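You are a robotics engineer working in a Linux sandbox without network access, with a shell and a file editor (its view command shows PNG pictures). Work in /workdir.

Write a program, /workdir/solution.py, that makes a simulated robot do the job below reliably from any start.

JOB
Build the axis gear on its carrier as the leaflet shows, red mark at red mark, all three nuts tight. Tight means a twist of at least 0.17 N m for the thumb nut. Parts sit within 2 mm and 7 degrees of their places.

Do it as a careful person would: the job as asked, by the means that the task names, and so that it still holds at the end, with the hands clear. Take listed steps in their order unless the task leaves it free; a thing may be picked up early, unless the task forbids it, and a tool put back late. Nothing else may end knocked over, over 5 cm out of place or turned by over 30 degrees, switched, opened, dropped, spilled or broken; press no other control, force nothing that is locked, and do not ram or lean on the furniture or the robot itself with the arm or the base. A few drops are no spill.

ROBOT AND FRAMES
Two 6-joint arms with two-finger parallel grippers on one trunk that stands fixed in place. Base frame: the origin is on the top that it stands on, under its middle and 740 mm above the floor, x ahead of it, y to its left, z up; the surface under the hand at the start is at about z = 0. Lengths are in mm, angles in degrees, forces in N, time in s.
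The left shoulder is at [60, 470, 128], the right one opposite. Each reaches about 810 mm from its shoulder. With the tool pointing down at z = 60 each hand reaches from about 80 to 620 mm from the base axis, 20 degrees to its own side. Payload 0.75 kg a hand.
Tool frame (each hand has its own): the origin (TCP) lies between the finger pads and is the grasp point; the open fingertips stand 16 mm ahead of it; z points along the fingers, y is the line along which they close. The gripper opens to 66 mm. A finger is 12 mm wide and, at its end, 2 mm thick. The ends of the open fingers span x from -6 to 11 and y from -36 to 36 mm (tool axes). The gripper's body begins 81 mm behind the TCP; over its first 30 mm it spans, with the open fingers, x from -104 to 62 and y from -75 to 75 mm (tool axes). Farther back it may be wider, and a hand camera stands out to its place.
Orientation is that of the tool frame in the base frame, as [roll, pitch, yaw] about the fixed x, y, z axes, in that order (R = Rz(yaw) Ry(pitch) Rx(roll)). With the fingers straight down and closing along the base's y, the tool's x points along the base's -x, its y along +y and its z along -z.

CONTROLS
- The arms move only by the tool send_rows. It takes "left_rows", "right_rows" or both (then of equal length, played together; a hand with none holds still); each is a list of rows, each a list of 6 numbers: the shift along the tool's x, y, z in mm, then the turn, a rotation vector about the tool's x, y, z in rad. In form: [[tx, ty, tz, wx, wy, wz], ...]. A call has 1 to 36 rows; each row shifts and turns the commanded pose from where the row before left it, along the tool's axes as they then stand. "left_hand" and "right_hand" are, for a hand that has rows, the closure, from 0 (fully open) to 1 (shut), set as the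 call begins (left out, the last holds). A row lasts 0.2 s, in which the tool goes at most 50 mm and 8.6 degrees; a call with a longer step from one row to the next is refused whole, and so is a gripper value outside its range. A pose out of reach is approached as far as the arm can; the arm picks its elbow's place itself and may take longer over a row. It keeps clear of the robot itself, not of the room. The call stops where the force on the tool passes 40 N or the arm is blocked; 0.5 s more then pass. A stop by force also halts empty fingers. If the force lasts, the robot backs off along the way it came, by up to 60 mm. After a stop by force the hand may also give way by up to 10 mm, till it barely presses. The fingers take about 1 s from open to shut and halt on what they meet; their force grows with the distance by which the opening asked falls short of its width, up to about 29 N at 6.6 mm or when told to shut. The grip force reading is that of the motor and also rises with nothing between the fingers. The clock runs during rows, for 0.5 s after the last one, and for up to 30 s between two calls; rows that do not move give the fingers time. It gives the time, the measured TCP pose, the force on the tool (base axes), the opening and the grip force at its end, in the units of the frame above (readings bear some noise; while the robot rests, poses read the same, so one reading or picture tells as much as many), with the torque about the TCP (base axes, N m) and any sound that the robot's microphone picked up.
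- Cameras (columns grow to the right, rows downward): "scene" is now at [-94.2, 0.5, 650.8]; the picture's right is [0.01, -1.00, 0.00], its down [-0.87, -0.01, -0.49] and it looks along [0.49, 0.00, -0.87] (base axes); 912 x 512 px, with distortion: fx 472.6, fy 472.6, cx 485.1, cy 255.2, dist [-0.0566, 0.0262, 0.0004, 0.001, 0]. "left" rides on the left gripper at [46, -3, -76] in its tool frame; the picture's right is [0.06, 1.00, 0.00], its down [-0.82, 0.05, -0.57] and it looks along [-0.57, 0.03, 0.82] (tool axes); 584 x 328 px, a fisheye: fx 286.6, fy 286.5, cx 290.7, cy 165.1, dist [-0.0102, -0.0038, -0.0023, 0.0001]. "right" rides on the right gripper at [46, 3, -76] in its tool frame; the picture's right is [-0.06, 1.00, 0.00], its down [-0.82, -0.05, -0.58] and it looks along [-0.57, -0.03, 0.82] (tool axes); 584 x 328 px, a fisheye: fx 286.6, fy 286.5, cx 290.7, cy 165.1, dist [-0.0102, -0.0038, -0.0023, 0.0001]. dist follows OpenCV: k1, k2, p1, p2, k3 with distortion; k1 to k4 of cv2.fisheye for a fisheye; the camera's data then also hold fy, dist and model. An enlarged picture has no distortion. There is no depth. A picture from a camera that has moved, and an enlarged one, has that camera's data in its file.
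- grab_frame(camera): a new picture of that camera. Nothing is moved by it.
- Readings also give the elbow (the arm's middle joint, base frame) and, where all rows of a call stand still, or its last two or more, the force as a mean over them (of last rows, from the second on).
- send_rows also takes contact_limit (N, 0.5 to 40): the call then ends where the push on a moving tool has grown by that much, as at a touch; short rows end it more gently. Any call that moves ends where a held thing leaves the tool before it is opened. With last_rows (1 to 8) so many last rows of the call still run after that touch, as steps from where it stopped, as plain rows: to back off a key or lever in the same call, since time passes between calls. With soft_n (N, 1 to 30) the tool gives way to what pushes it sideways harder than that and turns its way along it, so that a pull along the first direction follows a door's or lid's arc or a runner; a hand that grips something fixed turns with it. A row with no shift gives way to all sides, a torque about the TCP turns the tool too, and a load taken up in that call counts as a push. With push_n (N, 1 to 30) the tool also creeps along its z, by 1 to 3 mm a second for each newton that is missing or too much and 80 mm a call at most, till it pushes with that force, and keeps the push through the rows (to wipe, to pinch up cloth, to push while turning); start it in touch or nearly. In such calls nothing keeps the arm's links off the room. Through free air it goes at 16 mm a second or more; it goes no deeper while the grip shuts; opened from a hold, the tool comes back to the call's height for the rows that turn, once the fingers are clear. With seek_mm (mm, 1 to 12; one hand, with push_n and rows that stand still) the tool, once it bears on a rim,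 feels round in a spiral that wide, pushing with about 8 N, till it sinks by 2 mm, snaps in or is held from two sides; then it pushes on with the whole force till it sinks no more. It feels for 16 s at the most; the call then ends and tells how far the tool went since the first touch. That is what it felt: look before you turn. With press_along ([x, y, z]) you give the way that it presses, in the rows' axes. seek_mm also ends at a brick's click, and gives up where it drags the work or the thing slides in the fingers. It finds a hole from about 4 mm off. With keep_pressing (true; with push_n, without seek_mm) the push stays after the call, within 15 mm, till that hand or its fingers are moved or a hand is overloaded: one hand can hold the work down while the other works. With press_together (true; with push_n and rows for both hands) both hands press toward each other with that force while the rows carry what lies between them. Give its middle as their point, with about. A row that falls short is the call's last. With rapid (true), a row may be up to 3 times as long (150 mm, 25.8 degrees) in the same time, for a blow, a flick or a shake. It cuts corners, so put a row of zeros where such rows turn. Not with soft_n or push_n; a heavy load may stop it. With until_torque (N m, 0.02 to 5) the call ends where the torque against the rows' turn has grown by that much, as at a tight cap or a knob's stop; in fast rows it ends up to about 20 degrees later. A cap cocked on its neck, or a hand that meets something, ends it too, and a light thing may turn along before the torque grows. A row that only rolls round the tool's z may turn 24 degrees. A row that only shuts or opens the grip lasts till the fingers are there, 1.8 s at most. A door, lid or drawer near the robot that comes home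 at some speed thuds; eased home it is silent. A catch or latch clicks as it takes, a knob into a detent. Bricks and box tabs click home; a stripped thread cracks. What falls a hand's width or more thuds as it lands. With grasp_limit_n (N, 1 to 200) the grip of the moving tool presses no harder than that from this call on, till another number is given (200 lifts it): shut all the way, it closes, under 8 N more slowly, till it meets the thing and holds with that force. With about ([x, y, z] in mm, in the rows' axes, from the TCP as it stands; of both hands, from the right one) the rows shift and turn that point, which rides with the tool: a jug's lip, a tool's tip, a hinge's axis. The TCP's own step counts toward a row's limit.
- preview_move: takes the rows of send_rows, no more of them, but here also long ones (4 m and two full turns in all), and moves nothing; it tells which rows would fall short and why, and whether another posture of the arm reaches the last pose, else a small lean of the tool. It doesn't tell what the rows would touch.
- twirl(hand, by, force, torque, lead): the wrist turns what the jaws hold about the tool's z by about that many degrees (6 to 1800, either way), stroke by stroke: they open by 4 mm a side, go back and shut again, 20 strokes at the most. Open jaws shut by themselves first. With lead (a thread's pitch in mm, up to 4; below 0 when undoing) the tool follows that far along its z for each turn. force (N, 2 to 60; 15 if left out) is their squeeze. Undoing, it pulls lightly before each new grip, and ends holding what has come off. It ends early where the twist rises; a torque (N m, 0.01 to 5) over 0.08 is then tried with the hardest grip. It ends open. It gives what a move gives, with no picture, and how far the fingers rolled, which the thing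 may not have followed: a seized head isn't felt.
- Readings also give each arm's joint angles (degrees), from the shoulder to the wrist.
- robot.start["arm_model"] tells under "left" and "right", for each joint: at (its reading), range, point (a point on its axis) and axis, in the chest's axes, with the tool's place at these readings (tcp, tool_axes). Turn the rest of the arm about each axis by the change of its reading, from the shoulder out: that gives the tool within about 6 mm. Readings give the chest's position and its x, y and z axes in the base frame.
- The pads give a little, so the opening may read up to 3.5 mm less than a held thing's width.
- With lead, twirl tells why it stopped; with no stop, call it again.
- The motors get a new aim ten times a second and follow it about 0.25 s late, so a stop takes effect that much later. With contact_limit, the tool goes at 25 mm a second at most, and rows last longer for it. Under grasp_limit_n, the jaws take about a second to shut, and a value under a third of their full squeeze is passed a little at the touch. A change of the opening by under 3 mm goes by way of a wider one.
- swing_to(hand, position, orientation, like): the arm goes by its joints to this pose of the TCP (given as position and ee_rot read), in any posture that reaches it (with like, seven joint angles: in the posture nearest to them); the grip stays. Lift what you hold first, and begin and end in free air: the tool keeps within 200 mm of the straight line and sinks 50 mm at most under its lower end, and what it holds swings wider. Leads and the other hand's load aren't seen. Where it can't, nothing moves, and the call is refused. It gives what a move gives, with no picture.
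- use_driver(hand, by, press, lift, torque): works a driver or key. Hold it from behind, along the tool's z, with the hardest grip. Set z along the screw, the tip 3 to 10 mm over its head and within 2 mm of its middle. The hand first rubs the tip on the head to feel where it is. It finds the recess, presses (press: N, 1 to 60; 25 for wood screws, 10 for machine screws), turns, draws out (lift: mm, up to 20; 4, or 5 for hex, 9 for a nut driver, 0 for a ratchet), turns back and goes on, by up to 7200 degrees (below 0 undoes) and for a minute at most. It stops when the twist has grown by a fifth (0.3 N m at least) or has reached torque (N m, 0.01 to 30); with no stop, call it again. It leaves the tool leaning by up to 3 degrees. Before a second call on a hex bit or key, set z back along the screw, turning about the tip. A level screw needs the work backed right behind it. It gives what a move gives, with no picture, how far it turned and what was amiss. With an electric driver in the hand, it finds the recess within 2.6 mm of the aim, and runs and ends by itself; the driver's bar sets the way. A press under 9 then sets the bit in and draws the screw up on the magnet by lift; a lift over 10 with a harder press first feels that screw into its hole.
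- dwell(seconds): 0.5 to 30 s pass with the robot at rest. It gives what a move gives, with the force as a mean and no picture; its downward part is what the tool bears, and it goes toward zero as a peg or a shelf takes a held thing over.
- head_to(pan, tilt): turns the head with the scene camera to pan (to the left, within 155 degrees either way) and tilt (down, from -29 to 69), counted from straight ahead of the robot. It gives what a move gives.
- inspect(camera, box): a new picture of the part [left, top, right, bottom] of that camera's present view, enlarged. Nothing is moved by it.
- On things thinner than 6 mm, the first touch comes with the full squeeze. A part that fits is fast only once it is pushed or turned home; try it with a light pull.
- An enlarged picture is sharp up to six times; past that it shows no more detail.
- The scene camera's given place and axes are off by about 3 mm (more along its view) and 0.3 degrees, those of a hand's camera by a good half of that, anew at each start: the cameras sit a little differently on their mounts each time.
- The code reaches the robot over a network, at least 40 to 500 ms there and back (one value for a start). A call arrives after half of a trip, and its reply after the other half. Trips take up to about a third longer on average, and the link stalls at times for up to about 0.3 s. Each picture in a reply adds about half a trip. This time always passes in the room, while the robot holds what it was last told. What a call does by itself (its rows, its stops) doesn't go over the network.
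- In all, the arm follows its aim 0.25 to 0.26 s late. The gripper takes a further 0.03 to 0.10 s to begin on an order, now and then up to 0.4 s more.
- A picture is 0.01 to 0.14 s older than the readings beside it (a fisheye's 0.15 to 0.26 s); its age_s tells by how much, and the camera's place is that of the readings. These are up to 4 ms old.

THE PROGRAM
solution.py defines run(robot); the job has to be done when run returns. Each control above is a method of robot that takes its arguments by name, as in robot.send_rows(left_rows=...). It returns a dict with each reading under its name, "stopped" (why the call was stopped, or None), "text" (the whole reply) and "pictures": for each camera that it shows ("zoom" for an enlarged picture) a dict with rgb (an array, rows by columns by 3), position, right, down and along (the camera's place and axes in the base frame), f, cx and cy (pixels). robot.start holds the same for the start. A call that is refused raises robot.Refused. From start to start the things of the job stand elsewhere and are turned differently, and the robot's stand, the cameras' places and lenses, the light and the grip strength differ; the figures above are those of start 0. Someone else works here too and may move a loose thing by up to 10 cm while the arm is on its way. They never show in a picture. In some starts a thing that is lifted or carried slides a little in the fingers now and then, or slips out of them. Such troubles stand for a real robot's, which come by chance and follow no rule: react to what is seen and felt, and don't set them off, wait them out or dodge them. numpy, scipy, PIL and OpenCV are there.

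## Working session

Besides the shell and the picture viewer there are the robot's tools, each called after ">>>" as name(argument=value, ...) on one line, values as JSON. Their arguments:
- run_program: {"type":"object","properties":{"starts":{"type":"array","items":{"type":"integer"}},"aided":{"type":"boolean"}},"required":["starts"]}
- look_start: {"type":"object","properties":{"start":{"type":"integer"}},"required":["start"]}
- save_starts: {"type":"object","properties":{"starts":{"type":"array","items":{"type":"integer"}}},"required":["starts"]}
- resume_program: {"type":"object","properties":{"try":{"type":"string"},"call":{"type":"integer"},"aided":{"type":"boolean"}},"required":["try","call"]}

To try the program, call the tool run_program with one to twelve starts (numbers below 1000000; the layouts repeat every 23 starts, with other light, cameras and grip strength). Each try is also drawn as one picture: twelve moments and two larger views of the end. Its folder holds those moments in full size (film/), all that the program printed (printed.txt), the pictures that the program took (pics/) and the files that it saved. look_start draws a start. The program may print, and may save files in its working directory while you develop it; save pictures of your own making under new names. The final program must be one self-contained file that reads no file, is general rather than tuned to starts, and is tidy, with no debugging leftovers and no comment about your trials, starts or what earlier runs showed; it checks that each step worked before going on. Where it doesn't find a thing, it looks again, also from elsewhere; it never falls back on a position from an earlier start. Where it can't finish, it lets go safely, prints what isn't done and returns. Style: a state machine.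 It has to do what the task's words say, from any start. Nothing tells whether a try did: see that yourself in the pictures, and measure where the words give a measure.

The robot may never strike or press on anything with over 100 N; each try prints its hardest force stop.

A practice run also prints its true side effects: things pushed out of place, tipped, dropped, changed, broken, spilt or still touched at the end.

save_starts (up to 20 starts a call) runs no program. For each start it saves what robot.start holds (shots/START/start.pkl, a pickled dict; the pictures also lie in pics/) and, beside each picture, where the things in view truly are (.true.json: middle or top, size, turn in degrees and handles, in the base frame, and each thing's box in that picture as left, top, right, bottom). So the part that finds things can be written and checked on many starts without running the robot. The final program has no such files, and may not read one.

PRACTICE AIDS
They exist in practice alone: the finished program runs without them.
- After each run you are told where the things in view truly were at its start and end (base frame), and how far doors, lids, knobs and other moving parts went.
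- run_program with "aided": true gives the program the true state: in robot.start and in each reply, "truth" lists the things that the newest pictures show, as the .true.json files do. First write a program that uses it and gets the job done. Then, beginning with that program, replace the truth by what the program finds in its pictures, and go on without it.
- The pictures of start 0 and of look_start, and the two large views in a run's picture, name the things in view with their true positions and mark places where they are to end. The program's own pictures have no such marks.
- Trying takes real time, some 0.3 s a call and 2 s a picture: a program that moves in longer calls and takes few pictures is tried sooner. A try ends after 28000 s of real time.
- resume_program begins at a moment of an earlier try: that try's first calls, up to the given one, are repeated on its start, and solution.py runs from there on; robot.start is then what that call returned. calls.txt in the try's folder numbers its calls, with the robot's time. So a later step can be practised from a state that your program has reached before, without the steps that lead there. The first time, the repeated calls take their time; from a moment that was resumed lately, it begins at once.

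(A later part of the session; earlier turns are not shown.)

```bash
cd /workdir; ls; ls dev | head -150; wc -l src/*
```

```text
dev
pics
runs
shots
solution.py
src
start0
__pycache__
build.py
bundle.py
ckl.py
core.py
dbg.py
ed.py
hand_25.pkl
hand_27.pkl
kin.py
lib.py
m0.py
mk.py
probe.py
room0.pkl
room1.pkl
room10.pkl
room11.pkl
room2.pkl
room3.pkl
room4.pkl
room5.pkl
room6.pkl
room7.pkl
room8.pkl
room9.pkl
sm.py
src_017
src_019
src_021
src_026
src_028
src_031
t1.py
t10.py
t11.py
t12.py
t13.py
t14.py
t15.py
t16.py
t17.py
t18.py
t19.py
t2.py
t20.py
t21.py
t22.py
t23.py
t3.py
t30.py
t31.py
t32.py
t33.py
t34.py
t35.py
t36.py
t4.py
t40.py
t41.py
t42.py
t43.py
t44.py
t45.py
t46.py
t47.py
t48.py
t49.py
t5.py
t50.py
t51.py
t52.py
t53.py
t54.py
t55.py
t56.py
t57.py
t58.py
t59.py
t6.py
t60.py
t61.py
t62.py
t63.py
t64.py
t65.py
t66.py
t67.py
t68.py
t69.py
t7.py
t70.py
t71.py
t72.py
t73.py
t74.py
t8.py
t9.py
tmp.py
tr.sh
view.py
x_dev.py
x_exp1.py
x_exp10.py
x_exp2.py
x_exp3.py
x_exp4.py
x_exp5.py
x_exp6.py
x_exp7.py
x_exp8.py
x_exp9.py
x_fr.py
x_log.py
x_parts.py
x_probe.py
x_survey.py
   83 src/a_geometry.py
  123 src/b_shapes.py
  200 src/c_parts.py
  202 src/d_pictures.py
  340 src/e_room.py
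  282 src/f_arm.py
  241 src/g_plan.py
  506 src/h_job.py
 1977 total
```

```bash
cd /workdir; cat src/g_plan.py
```

```text
# ---------------------------------------------------------------- grips and ways

TIP = FINGER[0, 0]
PAD = np.array([4.5, 0, TIP - 5])
CRUISE = 64.0
BRUSHING = 40.0
TURRET_GUARD = 129.0
PALM = np.vstack([level(grid(28, 73, 15) + [-2, 0], -69), level(grid(10, 22, 12) + [52, 0], -65),
                  level(grid(35, 45, 18) + [-69, 0], -81), level(resample(rectangle(90, 76) + [-15, 0], 20)[0], -105)]
                 + [level(circle(55, count=16), z) for z in (-150, -200, -240)])


@functools.lru_cache(None)
def hand_points(opening):
    """Points on the outside of the hand, in the tool frame."""
    sections = [finger_section(z, side, opening) for z in (TIP, 10, 4, -3, -10, -18, -27, -36, -46, -57) for side in (-1, 1)]
    return np.vstack([PALM] + sections + [level(resample(section[:, :2], 7, 4)[0], section[0, 2]) for section in sections])


def clearance(points, posts, far=30.0):
    """The least distance of the points from the posts."""
    low, high = points.min(0) - far, points.max(0) + far
    posts = posts[((posts[:, :2] + posts[:, 2:3] > low[:2]) & (posts[:, :2] - posts[:, 2:3] < high[:2])).all(1)
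                  & (posts[:, 3] > low[2])]
    points = points[points[:, 2] < posts[:, 3].max(initial=-far) + far]
    beside = norm(points[:, None, :2] - posts[:, :2]) - posts[:, 2]
    above = points[:, 2:] - posts[:, 3]
    return np.where((beside > 0) & (above > 0), np.hypot(beside, above), np.maximum(beside, above)).min(initial=far)


class Grip:
    """A way to hold a part: the tool's pose T in the part's frame, with the fingertips depth below its top.

    Where the fingers would be in the way at the seat, the part is let go that much early.
    """

    def __init__(self, kind, width, opening, depth, point=MIDDLE, yaw=0, lean=0, pad=4.5, early=0, weakness=0):
        self.width, self.opening, self.lean, self.depth = width, opening, lean, depth
        self.early, self.weakness = early, weakness
        T = tool_pose(MIDDLE, yaw, lean)
        tips = carry(T, finger_section(TIP, 1, 0))[:, 2].min()
        self.T = frame(np.r_[(point - carry(T, [pad, 0, TIP - depth / 2]))[:2], kind.height - depth - tips], T[:3, :3])


def rod_grips(kind, width, depth, along):
    """Grips for a lying rod: steep ones that can stand it up, and others that only move it."""
    return ([Grip(kind, width, width + 13, depth, heading(0) * along, 180 * (lean > 0), lean) for lean in STEEP_LEANS]
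            + [Grip(kind, width, width + 8, depth - 2, heading(0) * x, yaw, lean)
               for x in {0, along * 1.8} for yaw in (0, 180) for lean in LEANS[:7]]
            + [Grip(kind, kind.part.height, kind.part.height + 10, depth - 1, MIDDLE, yaw, lean)
               for yaw in (90, 270) for lean in LEANS[:7]])


LEANS = (0, -10, 10, -20, 20, -30, 30, -40, 40)
STEEP_LEANS = (-25, -33, -41, 42, 50)
GRIPS = {
    RING: [Grip(RING, 26.1, 36, 19, heading(a) * 54.4, a + side, lean, early=10)
           for a in range(5, 360, 10) for side in (-90, 90) for lean in LEANS[:3]]
    + [Grip(RING, 5, 14, 10, heading(a) * 65, a + side, lean, weakness=30)
       for a in range(0, 360, 30) for side in (-90, 90) for lean in LEANS[:5]],
    SLEEVE: [Grip(SLEEVE, 13.9, 25, 14, lean=lean, pad=4) for lean in LEANS],
    PIN: [Grip(PIN, 11.9, 23, 15, lean=lean, pad=4) for lean in LEANS],
    COVER: [Grip(COVER, 22, 34, 12, yaw=yaw, lean=lean) for yaw in range(0, 120, 20) for lean in LEANS],
    NUT: [Grip(NUT, 21.8, 33, 10, lean=lean, pad=4) for lean in LEANS],
    **{cam: [Grip(cam, 25.6, 37, 7.5, yaw=yaw, lean=lean) for yaw in range(0, 360, 30) for lean in LEANS]
       for cam in (GOLD_CAM, BLACK_CAM)},
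    **{disc: [Grip(disc, 31, 42, 7.5, heading(0) * 14, yaw, lean) for yaw in (0, 180) for lean in LEANS[:7]]
       + [Grip(disc, 9, 18, 7.5, heading(30) * 24.2, 30, lean, weakness=12) for lean in LEANS]
       for disc in (BLUE_DISC, RED_DISC)},
    LYING_SLEEVE: rod_grips(LYING_SLEEVE, 13.9, 12, 6),
    LYING_PIN: rod_grips(LYING_PIN, 11.9, 10.5, 9),
    LYING_NUT: rod_grips(LYING_NUT, 21.8, 18, 8),
    SLANTING_NUT: rod_grips(SLANTING_NUT, 21.8, 19, 7.5),
    INVERTED_NUT: [Grip(INVERTED_NUT, 13.9, 30, 13, lean=lean) for lean in STEEP_LEANS + LEANS[:3]]}

# Heights over the base of a part's underside: where it first meets something, and where it is let go.
ENTRY = {RING: BOSS_Z + 1.3, GOLD_CAM: SHAFT_Z, BLACK_CAM: SHAFT_Z, BLUE_DISC: BOSS_Z + 10, RED_DISC: BOSS_Z + 20,
         SLEEVE: STUD_Z, PIN: BOSS_Z + 20, COVER: STUD_Z, NUT: STUD_Z}
LET_GO = {RING: SEAT_Z, GOLD_CAM: 59, BLACK_CAM: 59, BLUE_DISC: BOSS_Z, RED_DISC: BOSS_Z + 10,
          SLEEVE: BOSS_Z + 5, PIN: SEAT_Z + 6, COVER: COVER_Z, NUT: STUD_Z - 4}


def turns(kind):
    """The turns about its axis that leave a part the same."""
    return [frame(yaw=a) for a in np.arange(0, 360, 360 if kind is RING else kind.period or 15)]


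def awkwardness(arm, T, opening, posts, top, wanted):
    """What speaks against bringing the tool down to T from the height top: infinite if it cannot be done."""
    if abs(T[2, 1]) > 0.2 or T[2, 2] > -0.3:
        return np.inf
    q, above = arm.joints_for(T), arm.joints_for(raised(T, max(top - T[2, 3], 40)))
    if q is None or above is None or abs(q[5]) > 158:
        return np.inf
    room, palm = clearance(carry(T, hand_points(opening)), posts), carry(T, PALM)[:, 2].min() - 4
    turret = norm(arm.forward(q)[:2, 3] - arm.shoulder[:2]) - TURRET_GUARD
    if room < -3 or palm < 1 or turret < 0:
        return np.inf
    pole = norm(np.linspace(arm.shoulder, carry(T, -HAND_LENGTH * UP), 30)[:, :2]).min()
    cramp = 16 * max(0, 1 - min(room, palm) / wanted) ** 2 + BRUSHING * (room < 1)
    cramp += (max(0, 100 - pole) / 8) ** 2 + (max(0, 12 - turret) / 3) ** 2
    strikes = sum(norm(P[:2, 3] - T[:2, 3]) < 20 and norm(step_between(P, T)[3:]) < 22 for P in arm.mishaps)
    return cramp + 10 * strikes ** 2 + (max(0, 55 - above[2]) / 15) ** 2 + (q[3] / 25) ** 2 + (q[5] / 200) ** 2


class Plan:
    """One carry of a part: by which arm and grip, with which turn of it, and to which pose.

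    A relay ends on the table, where the part is then the thing rest.
    """

    def __init__(self, arm, part, grip, taking, goal, cost, rest=None):
        self.arm, self.part, self.grip, self.taking = arm, part, grip, taking
        self.goal, self.cost, self.rest = goal, cost, rest


def cheapest(plans):
    return min((plan for plan in plans if plan and plan.cost < np.inf), key=lambda plan: plan.cost, default=None)


def best_pose(arm, grip, poses, opening, posts, top, wanted):
    """The least awkward of the part's poses for that grip, with its cost."""
    return min(((awkwardness(arm, T @ grip.T, opening, posts, top, wanted), T) for T in poses), key=lambda option: option[0])


def pickups(room, arms, part):
    """Every arm and grip that can take the part, with the cost and the turn, the cheapest first."""
    posts, found = room.posts(part), []
    poses = [part.T @ turned for turned in turns(part.kind)]
    for arm in arms:
        for grip in GRIPS[part.kind]:
            cost, T = best_pose(arm, grip, poses, grip.opening, posts, part.place[2] + 70, 8)
            if cost < np.inf:
                found.append((cost + grip.weakness + (grip.lean / 20) ** 2, arm, grip, inv(part.T) @ T))
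    return sorted(found, key=lambda way: way[0])


def plan_fitting(room, part, seat, ways):
    """The best carry of the part straight to its seat, or None."""
    kind, posts, plans = part.kind, room.posts(part), []
    poses = [raised(seat, LET_GO[kind] - seat[2, 3]) @ turned for turned in turns(kind)]
    for cost, arm, grip, taking in ways:
        if not (kind is NUT and grip.lean):
            early = [raised(T, grip.early) for T in poses]
            more, T = best_pose(arm, grip, early, grip.width + 5, posts, 105 + grip.T[2, 3], 5)
            reach = norm(seat[:2, 3] - arm.shoulder[:2])
            more += (grip.lean / 15) ** 2 + (reach / 400) ** 2 + (kind is NUT) * (max(0, reach - 530) / 8) ** 2
            plans.append(Plan(arm, part, grip, taking, raised(T, seat[2, 3] - T[2, 3]), cost + more))
    return cheapest(plans)


def plan_relay(room, arms, part, seat, ways, state):
    """The best carry of the part to a free spot, where it rests in that state and the work can go on; or None."""
    kind, posts = part.kind, room.posts(part)
    fitter = min(arms, key=lambda arm: norm(seat[:3, 3] - arm.shoulder))
    places = level(grid(150, 330, 20) + [270, 0])
    free = np.array([(norm(posts[:, :2] - place[:2]) - posts[:, 2]).min() for place in places]) - state.radius
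    rolls = turns(kind) if state is kind else turns(kind.part)
    plans = []
    for cost, arm, grip, taking in ways[:6]:
        reach = np.array([norm(places - other.shoulder) for other in (arm, fitter)])
        strain = ((np.maximum(reach - 430, 0) / 60) ** 2 + (np.maximum(280 - reach, 0) / 12) ** 2).sum(0)
        merit = strain + (np.maximum(45 - free, 0) / 12) ** 2 + np.where(free < 12, np.inf, 0)
        for _ in range(8 if kind in FALLEN else 3):
            k = merit.argmin()
            outward = bearing(places[k] - arm.shoulder)
            for yaw in range(0, 360 if state is RING else int(state.period), 45) or [0]:
                rest = Thing(state, frame(places[k], yaw=outward + yaw))
                poses = [rest.T @ (turned if state is kind else state.pose @ turned @ inv(kind.pose)) for turned in rolls]
                more, T = best_pose(arm, grip, poses, grip.opening, posts, 70, 8)
                more += merit[k] + (state in FALLEN) * (wrap(yaw) / 40) ** 2
                plans.append(Plan(arm, part, grip, taking, T, cost + more, rest))
            merit[norm(places - places[k]) < 50] = np.inf
    done = []
    for plan in sorted((plan for plan in plans if plan.cost < np.inf), key=lambda plan: plan.cost)[:12]:
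        with room.moved(part, plan.rest):
            onward = plan_carry(room, arms, plan.rest, seat, detour=state is not kind)
        if onward:
            plan.cost += 4 + onward.cost
            done.append(plan)
        if len(done) == (1 if state in FALLEN else 3):
            break
    return cheapest(done)


def plan_carry(room, arms, part, seat, detour=True):
    """The best next carry of the part, or None. A detour only brings it to a handier place."""
    kind, ways = part.kind, pickups(room, arms, part)
    if kind in FALLEN:
        plan = plan_relay(room, arms, part, seat, [way for way in ways if way[2].lean in STEEP_LEANS], kind.righted)
    else:
        plan = plan_fitting(room, part, seat, ways)
    if detour and (plan is None or plan.cost > (45 if kind in FALLEN else 14)):
        return cheapest([plan, plan_relay(room, arms, part, seat, ways, kind)])
    return plan


def reachable_height(arm, T, height):
    """T raised to that height, or as near to it as the arm reaches."""
    for rise in np.arange(height - T[2, 3], 0, -10):
        if arm.joints_for(raised(T, rise)) is not None:
            return raised(T, rise)
    return T


def clear_of_pole(T):
    """T, brought forward if it is near the pole of the robot's head."""
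    return frame([max(0, np.sqrt(max(0, 170 ** 2 - T[1, 3] ** 2)) - T[0, 3]), 0, 0]) @ T


def route(arm, start, goal, points, posts):
    """Poses that lead the hand, whose outside the points are, up, across and down to the goal."""
    if norm(goal[:2, 3] - start[:2, 3]) < 8 and norm(step_between(start, goal)[3:]) < 8:
        return [goal]
    best = (2.0, None)
    hub = tool_pose([290, -170 * arm.sign, 0], 50 * arm.sign)
    floors = [max(T[2, 3], T[2, 3] + CRUISE - carry(T, points)[:, 2].min()) for T in (start, goal)]
    rises = sorted(((a, b) for a in (0, 25, 50, 90, 140) for b in (0, 25, 50, 90, 140)), key=sum)
    for vias in ([], [hub]):
        for rise in rises:
            first, last = (reachable_height(arm, T, floor + more) for T, floor, more in zip((start, goal), floors, rise))
            poses = [first, clear_of_pole(first), *(raised(T, max(floors) + max(rise)) for T in vias), clear_of_pole(last), last]
            poses = [T for T in poses if arm.joints_for(T) is not None]
            corners, room = [arm.joints_for(T) for T in poses], 14.0
            for q in (q for a, b in zip(corners, corners[1:]) for q in arm.line(a, b, 25.0)):
                room = min(room, clearance(carry(arm.pose_at(q), points), posts, 14.0) * arm.allows(q))
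                if room < best[0] + 1:
                    break
            else:
                best = room, poses + [goal]
                if room >= 13:
                    return best[1]
    if best[1] is None:
        raise Trouble('no free way leads there')
    return best[1]


def free_rise(T, points, posts, least):
    """How far above T the hand is free to sway."""
    low = posts[posts[:, 3] < 150]
    return next(rise for rise in np.arange(least, least + 300, 4) if clearance(carry(raised(T, rise), points), low, 9.0) > 8)
```

```bash
cd /workdir; cat src/h_job.py
```

```text
# ---------------------------------------------------------------- the job

PATIENCE = 10

# How far from its seat a part may be measured: aside, in height and in turn.
PLAY = {RING: (2, 3, 1.3), GOLD_CAM: (2, 3, 20), BLACK_CAM: (2, 3, 20), BLUE_DISC: (2, 2.5, 3), RED_DISC: (2, 2.5, 3),
        SLEEVE: (2, 3, 180), PIN: (3, 5, 180), COVER: (2, 2.5, 6.5), NUT: (2, 1.5, 180)}
LEAD, STROKE = 1.25, 155.0
SNUG, TIGHT = 0.12, 0.17
NUT_GRIP_Z = NUT_Z + NUT.height - 8 + TIP
LOOKOUTS = level(grid(210, 490, 145) + [310, 0])


def viewpoint(place, distance, yaw, lean):
    """A tool pose from which the hand camera looks at the place."""
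    return nudge(tool_pose(place, yaw, lean), [0.5 * distance, 0, -0.866 * distance, 0, 0, 0])


def parking(arm):
    return tool_pose(arm.shoulder + heading(5 * arm.sign) * 300 + UP * 85, 5 * arm.sign)


class Job:
    """The state machine. Each state is a method that returns the next one.

    While a part is in the hand, held is its pose in the tool frame. Seen is the base's pose as the arm at work sees it.
    """

    def __init__(self, robot):
        self.robot, self.room = robot, Room()
        self.arms = [Arm(robot, side) for side in SHOULDERS]
        self.steps = list(STEPS)
        self.plan = self.held = self.seen = None
        self.at_seat, self.troubles, self.rise = False, 0, 0.0
        self.strokes, self.thread, self.twists, self.idle_twists = 0, 0.0, [], [0.09]

    def run(self, state):
        while state:
            try:
                state = state()
            except (Trouble, self.robot.Refused) as trouble:
                print('trouble:', trouble)
                self.troubles += 1
                state = self.recover if self.troubles < PATIENCE + 4 else self.let_go if state != self.let_go else None

    @property
    def arm(self):
        return self.plan.arm

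    @property
    def kind(self):
        return self.plan.part.kind

    @property
    def last_place(self):
        return (self.plan.part if self.plan else self.room.base).place * [1, 1, 0]

    # moving

    def outside(self, arm):
        """Points on the hand and on what it holds."""
        points = hand_points(round(max(arm.width, JAW * (1 - arm.closure)) + 2))
        if self.held is None or arm is not self.arm:
            return points
        part = self.kind.shape.points
        return np.vstack([points, carry(self.held, part[::len(part) // 150 + 1])])

    def travel(self, arm, goal):
        """Takes the hand up, across and down to the goal. A part is eased off its place first."""
        arm.bound, arm.parked = goal, False
        loaded = self.held is not None and arm is self.arm
        start = arm.pose_at(arm.aim)
        ease = (45 if norm(start[:2, 3] - self.room.base.place[:2]) < 90 else 12) * loaded + 20 * (not arm.on_track)
        start = reachable_height(arm, start, start[2, 3] + ease)
        poses = route(arm, start, goal, self.outside(arm), self.room.posts(self.plan.part if loaded else None))
        first = arm.path([start], 8.0) if ease else []
        if not arm.on_track:
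            arm.go(first or [arm.aim])
            arm.regain_track()
            first = []
        heavy = loaded and self.kind is RING
        arm.forget(20.0 if heavy else DOUBT)
        arm.go(first + arm.path(poses, 35.0 if heavy else 50.0 if loaded else 70.0, *first[-1:]))

    def park(self, but=None):
        for arm in self.arms:
            if arm is not but and not arm.parked:
                self.travel(arm, parking(arm))
                arm.parked = True

    def settle(self, goal, rise, point, tolerance):
        """Comes down on the goal, and again till the tool's point stops within the tolerance of it or meets something."""
        arm = self.arm
        for _ in range(3):
            arm.go(arm.swoop(goal, rise, max(8.0, rise / 5)))
            shift = arm.miss(point)
            if shift[2] > 2 and arm.push > 12:
                break
            arm.mend()
            if norm(shift) < tolerance:
                break

    def wind(self, roll, **limit):
        """Turns the nut up to that roll of the wrist, following the thread. Gives the twist beyond the wrist's friction."""
        arm = self.arm
        sink = LEAD * (roll - arm.roll) / 360
        path = [arm.aim] * 3 * (arm.closure < 1) + arm.stroke(roll, sink)
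        arm.open_to(0)
        self.thread = max(0.0, self.thread - sink)
        if not arm.follow(path, dragging=False, **limit):
            return SNUG
        if arm.width < self.plan.grip.width / 2:
            raise Trouble('the thumb nut is not between the fingers')
        return arm.twist - np.median(self.idle_twists)

    def rolled_aside(self):
        """Whether the hand has rolled round the knob, as it does once that stands fast."""
        return norm(self.arm.miss(PIVOT)[:2]) > 4.5

    def take_new_grip(self):
        """Opens the hand and rolls it back, hopping over the cover's hub."""
        arm, pivot = self.arm, carry(self.seen, np.r_[self.steps[0][1][:2], NUT_GRIP_Z + self.thread])
        self.strokes += 1
        if self.strokes > 18:
            raise Trouble('the thumb nut does not come tight')
        arm.open_to(32)
        if not arm.on_track:
            arm.go([arm.aim] + arm.path([raised(arm.pose_at(arm.aim), 16)], 8.0))
            arm.regain_track()
        for attempt in range(4):
            arm.go([arm.aim] + arm.hop(pivot, -STROKE), dragging=False)
            miss = arm.miss(PIVOT)
            if miss[2] < 6 or attempt:
                arm.mend()
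            if norm(miss[:2]) < 2.8 and -4 < miss[2] < 3:
                break

    # measuring

    def seat(self):
        """The pose of the present step's seat; the pins' seats go with the ring."""
        kind, place = self.steps[0]
        if kind is PIN:
            return self.room.built[0].T @ frame(place - UP * SEAT_Z)
        return self.room.base.T @ frame(place)

    def on_its_stud(self, part):
        return part.kind is NUT and norm(part.place[:2] - self.seat()[:2, 3]) < 3

    def grasp_pose(self):
        return self.plan.part.T @ self.plan.taking @ self.plan.grip.T

    def assembly_bodies(self):
        return [(shape, self.seen @ pose) for shape, pose in self.room.assembly()]

    def measure_assembly(self, view, T):
        """Finds the assembly in a view that also shows the part at T."""
        fit = Fit([view], self.room.assembly(), self.seen, [2, 2, 1.5, 0.4, 0.4, 1], [(self.kind.shape, T)], (2, 1, 0.5, 0.25))
        self.seen = fit.T

    def find(self):
        """Measures the loose part with the hand camera. Tells whether it is there."""
        part, kind = self.plan.part, self.kind
        view = self.arm.look(part.middle, max(kind.radius, kind.height / 2) + 14)
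        if kind in SHINY_RODS:
            view.colours = close_colours(view)
            T = streak(view, kind, part.T)
            if T is not None:
                part.T = T
                return True
        shifts = np.vstack([spots(10, 0.8) + UP * z for z in (-3, 0, 3, 7, 10)[:3 + 2 * (part.place[2] > 2)]])
        poses = spun(part.T, (0, -4, 4, -8, 8) if kind.period else [0])
        screens = self.room.screens(part.place, 60, part)
        fit = best_fit(view, kind, poses, shifts, [3, 3, 2, 0.2, 0.2, 6], screens)
        if kind in FLAT:
            aslant = Fit([view], kind.body, fit.T, [4, 4, 4, 8, 8, 6], screens, (3, 1.5, 0.7, 0.3, 0.2))
            fit = aslant if aslant.share > fit.share + 0.08 else fit
        if fit.share > 0.3:
            part.T = fit.T if lean_of(fit.T) > 3 else upright(fit.T)
        if self.on_its_stud(part):
            self.measure_assembly(view, part.T)
            self.thread = (inv(self.seen) @ part.T)[2, 3] - NUT_Z
        return fit.share > 0.3

    def study(self, others):
        """Measures the held part, which may have slid between the pads. Gives the view if the part is seen."""
        arm, kind = self.arm, self.kind
        T = arm.pose @ self.held
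        view = arm.look(carry(T, UP * kind.height / 4), max(kind.radius + 12, 52))
        pivot, T = arm.pose @ frame(PAD), arm.pose @ self.held
        poses = [nudge(pivot, [0, 0, 0, roll, pitch, 0]) @ inv(pivot) @ T for pitch in sorted(range(-15, 16, 3), key=abs)
                 for roll in ((0, -2, 2, -4, 4) if kind is RING else [0])]
        slides = np.vstack([spots(12 - 4 * abs(y), 1) + UP * y for y in (-1.5, -0.7, 0, 0.7, 1.5)]) @ arm.pose[:3, [0, 2, 1]].T
        fit = best_fit(view, kind, poses, slides, [2, 2, 2, 3, 3, 4], others, 2.0)
        if fit.share > 0.45:
            arm.off_centre += 0.4 * np.clip(carry(inv(arm.pose) @ fit.T @ self.plan.grip.T, PAD)[1], -2, 2)
        if fit.share > 0.2:
            self.held = inv(arm.pose) @ fit.T
        return view if fit.share > 0.13 else None

    def take_aim(self):
        """Measures the held part and the assembly in one picture. A pin is aimed by its hole, as the ring may have turned."""
        view = self.study(self.assembly_bodies())
        if view is None:
            raise Trouble(f'the {self.kind.name} is not seen in the hand')
        T = self.arm.pose @ self.held
        self.measure_assembly(view, T)
        if self.kind is PIN:
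            seat = self.seen @ inv(self.room.base.T) @ self.seat()
            fit = best_fit(view, HOLE, [seat], spots(3, 1), [1, 1, 0, 0, 0, 0], self.assembly_bodies()[2:] + [(PIN.shape, T)], 8.0)
            if fit.share > 0.45 and fit.count > 18:
                self.seen = fit.T @ inv(seat) @ self.seen

    def over_the_stud(self):
        """Whether the held nut has come down on its stud. If so, thread is how far it has yet to go."""
        self.take_aim()
        off = (inv(self.seen) @ self.arm.pose @ self.held)[:3, 3] - self.steps[0][1]
        self.thread = off[2]
        return norm(off[:2]) < 1.3 and off[2] < STUD_Z - NUT_Z + 0.5

    def tool_for(self, height, aside=MIDDLE):
        """The tool's pose that holds the part over its seat, with its underside at that height."""
        goal = inv(self.room.base.T) @ self.plan.goal
        goal[2, 3] = height
        T = frame(aside) @ self.seen @ goal
        if not self.kind.period:
            T = T @ frame(yaw=yaw_of(self.plan.grip.T @ self.held))
        return T @ inv(self.held)

    def find_at_seat(self):
        """A list with the pose of the part that was let go on or over its seat; empty if it is not seen there."""
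        kind, base = self.kind, self.room.base.T
        view = self.arm.look(carry(self.plan.goal, UP * kind.height), max(kind.radius + 12, 52))
        seat = inv(base) @ self.plan.goal
        self.measure_assembly(view, self.seen @ seat)
        shifts = np.vstack([spots(3, 1) + UP * z for z in range(int(ENTRY[kind] - seat[2, 3]) + 3)])
        poses = spun(self.seen @ seat, (0, -3, 3, -6, 6, -10, 10) if kind.period else [0])
        fit = best_fit(view, kind, poses, shifts, [1, 1, 2, 1, 1, 4], self.assembly_bodies())
        T = fit.T
        if kind is RING:
            marked, plainness = turned_to_mark([view], T)
            T = marked if plainness > 0.3 else T
        return [base @ inv(self.seen) @ T] if fit.share > 0.42 else []

    def sits_well(self, T):
        off = np.abs(step_between(self.plan.goal, T))
        return (np.array([norm(off[:2]), off[2], off[5]]) < PLAY[self.kind]).all()

    # states

    def begin(self):
        for arm in self.arms[::-1]:
            arm.regain_track()
            arm.go(arm.path([parking(arm)], 70.0))
            arm.parked = True
        self.robot.head_to(pan=0, tilt=62)
        return self.survey

    def survey(self):
        """Finds the things on the table with the scene camera."""
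        self.park()
        self.robot.dwell(seconds=0.5)
        whole = View(self.robot.grab_frame(camera='scene')['pictures']['scene'])
        boxes = [whole.box(place, 0.17 * norm(place - whole.T[:3, 3]), 1.78) for place in Survey.TILES]
        tiles = [View(self.robot.inspect(camera='scene', box=box)['pictures']['zoom']) for box in boxes]
        survey, wanted = Survey(self.room, whole, tiles), [kind for kind, _ in self.steps]
        survey.find_parts(wanted)
        if wanted[0] in FLAT and not self.room.has_loose(wanted[0]):
            survey.find_lodged(wanted[0], self.last_place)
        survey.find_strangers()
        for arm in self.arms:
            arm.wall = self.room.sides[arm.side]
        return self.calibrate

    def calibrate(self):
        """Shows the base to each hand camera from several sides, to learn where the hand truly is."""
        base = self.room.base
        for arm in [arm for arm in self.arms[::-1] if len(arm.sightings) < 2]:
            self.park(but=arm)
            out = bearing(base.place - arm.shoulder)
            for swing, lean in ((-65, 20), (-5, 5), (10, 28), (40, 10), (80, 25)):
                T = viewpoint(base.place + UP * 30, 135, out + swing * arm.sign, lean)
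                if awkwardness(arm, T, JAW, self.room.posts(), 0, 30) < 12:
                    self.travel(arm, T)
                    view = arm.look(base.place + UP * 30, 125)
                    reach = 8 if arm.sightings else 36
                    for _, start in sweep(view, BASE.body, spun(base.T, range(-6, 7, 3)), spots(reach, 2.5), 2.5):
                        fit = Fit([view], BASE.body, start, [9, 9, 9, 5, 5, 5], widths=(4, 3, 2, 1, 0.5, 0.25))
                        if fit.share > 0.4:
                            arm.calibrate(view, fit.T, base.T)
        return self.search

    def search(self):
        """If the next part is not yet found, looks for it with the hand cameras, first near where a part was last seen."""
        room, kind, last = self.room, self.steps[0][0], self.last_place
        for place in [last, *sorted(LOOKOUTS, key=lambda place: norm(place - last))]:
            if room.has_loose(kind):
                break
            arm = min(self.arms, key=lambda arm: norm(place - arm.shoulder))
            out = bearing(place - arm.shoulder)
            poses = [viewpoint(place, 150, out + swing, lean) for lean in (0, 20, -20) for swing in (0, 60, -60)]
            T = next((T for T in poses if awkwardness(arm, T, JAW, room.posts(), 0, 30) < 8), None)
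            if T is not None:
                self.park(but=arm)
                arm.open_to(JAW)
                self.travel(arm, T)
                Glance(room, arm.look(place, 115)).find_part(kind)
        return self.choose

    def choose(self):
        """Plans the next carry. A part that sits badly on the base comes first."""
        if not self.steps or self.troubles >= PATIENCE:
            return self.finish
        room, kind, seat = self.room, self.steps[0][0], self.seat()
        parts = [thing for thing in room.loose if thing.kind.part is kind]
        parts = [thing for thing in parts if room.on_base(thing)] or parts
        for part in sorted(parts, key=lambda thing: (thing.kind in FALLEN, norm(thing.place - seat[:3, 3]))):
            plan = plan_carry(room, self.arms, part, seat, detour=not self.on_its_stud(part))
            if plan:
                self.plan = plan
                return self.approach
        room.mirages += parts
        self.troubles += 1
        raise Trouble(f'no {kind.name} can be taken')

    def approach(self):
        arm, part, grip, room = self.arm, self.plan.part, self.plan.grip, self.room
        self.park(but=arm)
        self.seen, self.strokes, self.twists = room.base.T, 0, []
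        arm.open_to(grip.opening)
        rise = free_rise(self.grasp_pose(), hand_points(grip.opening), room.posts(), grip.depth + 16)
        self.travel(arm, raised(self.grasp_pose(), rise))
        if not self.find():
            room.mirages.append(part)
            room.loose.remove(part)
            raise Trouble(f'the {part.kind.name} is not where it was')
        return self.grasp

    def grasp(self):
        arm, plan = self.arm, self.plan
        grip, part = plan.grip, plan.part
        rise = free_rise(self.grasp_pose(), hand_points(grip.opening), self.room.posts(), grip.depth + 10)
        self.settle(self.grasp_pose(), rise, PAD, 2.0)
        held = inv(arm.pose) @ part.T @ plan.taking
        held[1, 3] = inv(grip.T)[1, 3]
        arm.grip(0)
        if not -4.5 < arm.width - grip.width < 2:
            raise Trouble(f'the grip missed the {part.kind.name}')
        self.held = held
        return self.set_down if plan.rest else self.screw if self.on_its_stud(part) else self.bring

    def bring(self):
        goal = self.tool_for(ENTRY[self.kind])
        self.rise = free_rise(goal, self.outside(self.arm), self.room.posts(self.plan.part), 20)
        self.travel(self.arm, raised(goal, self.rise))
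        self.at_seat = True
        self.take_aim()
        return self.insert

    def insert(self):
        """Lowers the part into its seat. Where it meets a rim, it is lifted and tried again a little aside."""
        arm, kind = self.arm, self.kind
        aside, aimed = MIDDLE, 0
        for attempt in range(10):
            if not aimed:
                self.settle(self.tool_for(ENTRY[kind] + 4), self.rise - 4, self.held[:3, 3], 1.5)
                self.take_aim()
                aside, aimed = MIDDLE, 3
            search = heading(137 * attempt) * 0.55 * np.sqrt(max(0, attempt - 1))
            arm.go(arm.swoop(self.tool_for(ENTRY[kind], aside + search), self.rise, 7.0, beyond=5))
            shift = arm.miss(self.held[:3, 3])
            if kind is NUT and self.over_the_stud():
                return self.screw
            if kind is NUT or shift[2] > 2.5:
                aside, aimed = aside - 0.5 * (aside + shift) * [1, 1, 0], aimed - 1
                continue
            arm.go(arm.path([self.tool_for(LET_GO[kind] + self.plan.grip.early - 1, aside)], 6.0))
            if arm.miss(self.held[:3, 3])[2] < 4:
                return self.release
            aimed = 0
        raise Trouble(f'the {kind.name} does not go in')

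    def screw(self):
        """Runs the nut down by strokes of the wrist, the last ones in steps, till the twist rises."""
        arm = self.arm
        self.held, self.at_seat, arm.doubt = None, True, 8.0
        while True:
            if self.thread > 2:
                twist = self.wind(STROKE, until_torque=SNUG)
            else:
                twist = self.wind(min(STROKE, arm.roll + 45))
            if twist >= SNUG or self.rolled_aside():
                return self.tighten
            self.idle_twists.append(arm.twist)
            if arm.roll > STROKE - 10:
                self.take_new_grip()

    def tighten(self):
        """With a new grip, turns on in short steps till the twist rises, and by one step more, in which the pads slip."""
        self.take_new_grip()
        twists = []
        for roll in np.arange(20, 150, 20) - STROKE:
            twists.append(self.wind(roll))
            if max(twists[:-1], default=0) > SNUG or self.rolled_aside() or not self.arm.on_track:
                break
        if max(twists) < SNUG and not self.rolled_aside():
            return self.screw
        self.twists.append(max(twists))
        rounds = 2 if max(self.twists) > TIGHT + 0.02 else 4
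        return self.tighten if len(self.twists) < rounds else self.release

    def release(self):
        arm = self.arm
        arm.grip(self.plan.grip.width + 7)
        self.held = None
        here = arm.pose_at(arm.aim)
        arm.forget()
        arm.go(arm.path([reachable_height(arm, here, max(125, here[2, 3] + 25))], 22.0))
        return self.check

    def check(self):
        """Measures the part on its seat, from other sides too if need be. One that sits badly is taken again."""
        arm, room, part, goal = self.arm, self.room, self.plan.part, self.plan.goal
        self.at_seat = False
        top, out = carry(goal, UP * self.kind.height), bearing(goal[:3, 3] - arm.shoulder)
        sides = [viewpoint(top, 125, out + swing, 15) for swing in (0, 60, -60)]
        sights = self.find_at_seat()
        for side in sorted(sides, key=lambda T: T[:3, 0] @ arm.pose[:3, 0]):
            if len(sights) < 2 and not any(map(self.sits_well, sights)) and awkwardness(arm, side, JAW, room.posts(), 0, 30) < 20:
                self.travel(arm, side)
                sights += self.find_at_seat()
        if not sights:
            room.loose.remove(part)
            raise Trouble(f'the {part.kind.name} is not on its seat')
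        T = sights[-1]
        if not self.sits_well(T) or (part.kind is NUT and max(self.twists, default=0) < TIGHT):
            print(f'trouble: the {part.kind.name} sits badly')
            part.T = upright(T)
            self.troubles += 1
            return self.choose
        part.T = upright(T, goal[2, 3])
        room.loose.remove(part)
        room.built.append(part)
        self.steps.pop(0)
        self.troubles = 0
        for arm in self.arms:
            arm.mishaps = []
        return self.choose

    def set_down(self):
        """Stands the part on the table, for the other hand or for a better grip."""
        arm, plan, room = self.arm, self.plan, self.room
        goal = plan.goal @ plan.grip.T
        rise = free_rise(goal, self.outside(arm), room.posts(plan.part), 22)
        self.travel(arm, raised(goal, rise))
        self.study([])
        if awkwardness(arm, plan.goal @ inv(self.held), plan.grip.opening, room.posts(plan.part), 0, 8) < BRUSHING:
            goal = plan.goal @ inv(self.held)
        arm.go(arm.swoop(goal, rise, 7.0, beyond=1.5))
        self.held = None
        arm.grip(plan.grip.opening)
        room.loose = [plan.rest if thing is plan.part else thing for thing in room.loose]
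        arm.go(arm.path([raised(goal, rise + 6)], 12.0))
        return self.choose

    def recover(self):
        """Gets the hand empty and clear, and finds out how things stand."""
        plan, room = self.plan, self.room
        if room.base is None:
            return self.begin
        for arm in self.arms:
            arm.mishaps += [arm.bound] * (not arm.parked)
        if plan is None:
            return self.survey
        if self.held is not None and plan.arm.width > plan.grip.width / 2:
            self.at_seat = False
            home = Plan(plan.arm, plan.part, plan.grip, plan.taking, plan.part.T @ plan.taking, 0, plan.part)
            way = (0, plan.arm, plan.grip, plan.taking)
            self.plan = plan_relay(room, self.arms, plan.part, self.seat(), [way], plan.part.kind) or home
            return self.set_down
        if self.at_seat:
            return self.release
        self.held = None
        plan.arm.grip(plan.grip.opening)
        return self.survey

    def let_go(self):
        """The last resort: sets down what is held right where the hand is, and rises."""
        if self.plan:
            arm = self.arm
            if self.held is not None:
                arm.play([[*(arm.read[2, :3] * -5), 0, 0, 0]] * 36, contact_limit=8)
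            arm.grip(self.plan.grip.opening)
            arm.play([[*(arm.read[2, :3] * 10), 0, 0, 0]] * 6)

    def finish(self):
        self.park()


def run(robot):
    job = Job(robot)
    job.run(job.begin)
    if job.steps:
        print('not done:', ', '.join(kind.name for kind, _ in job.steps))
    else:
        print('done: all parts are seated and the nuts are tight')
```

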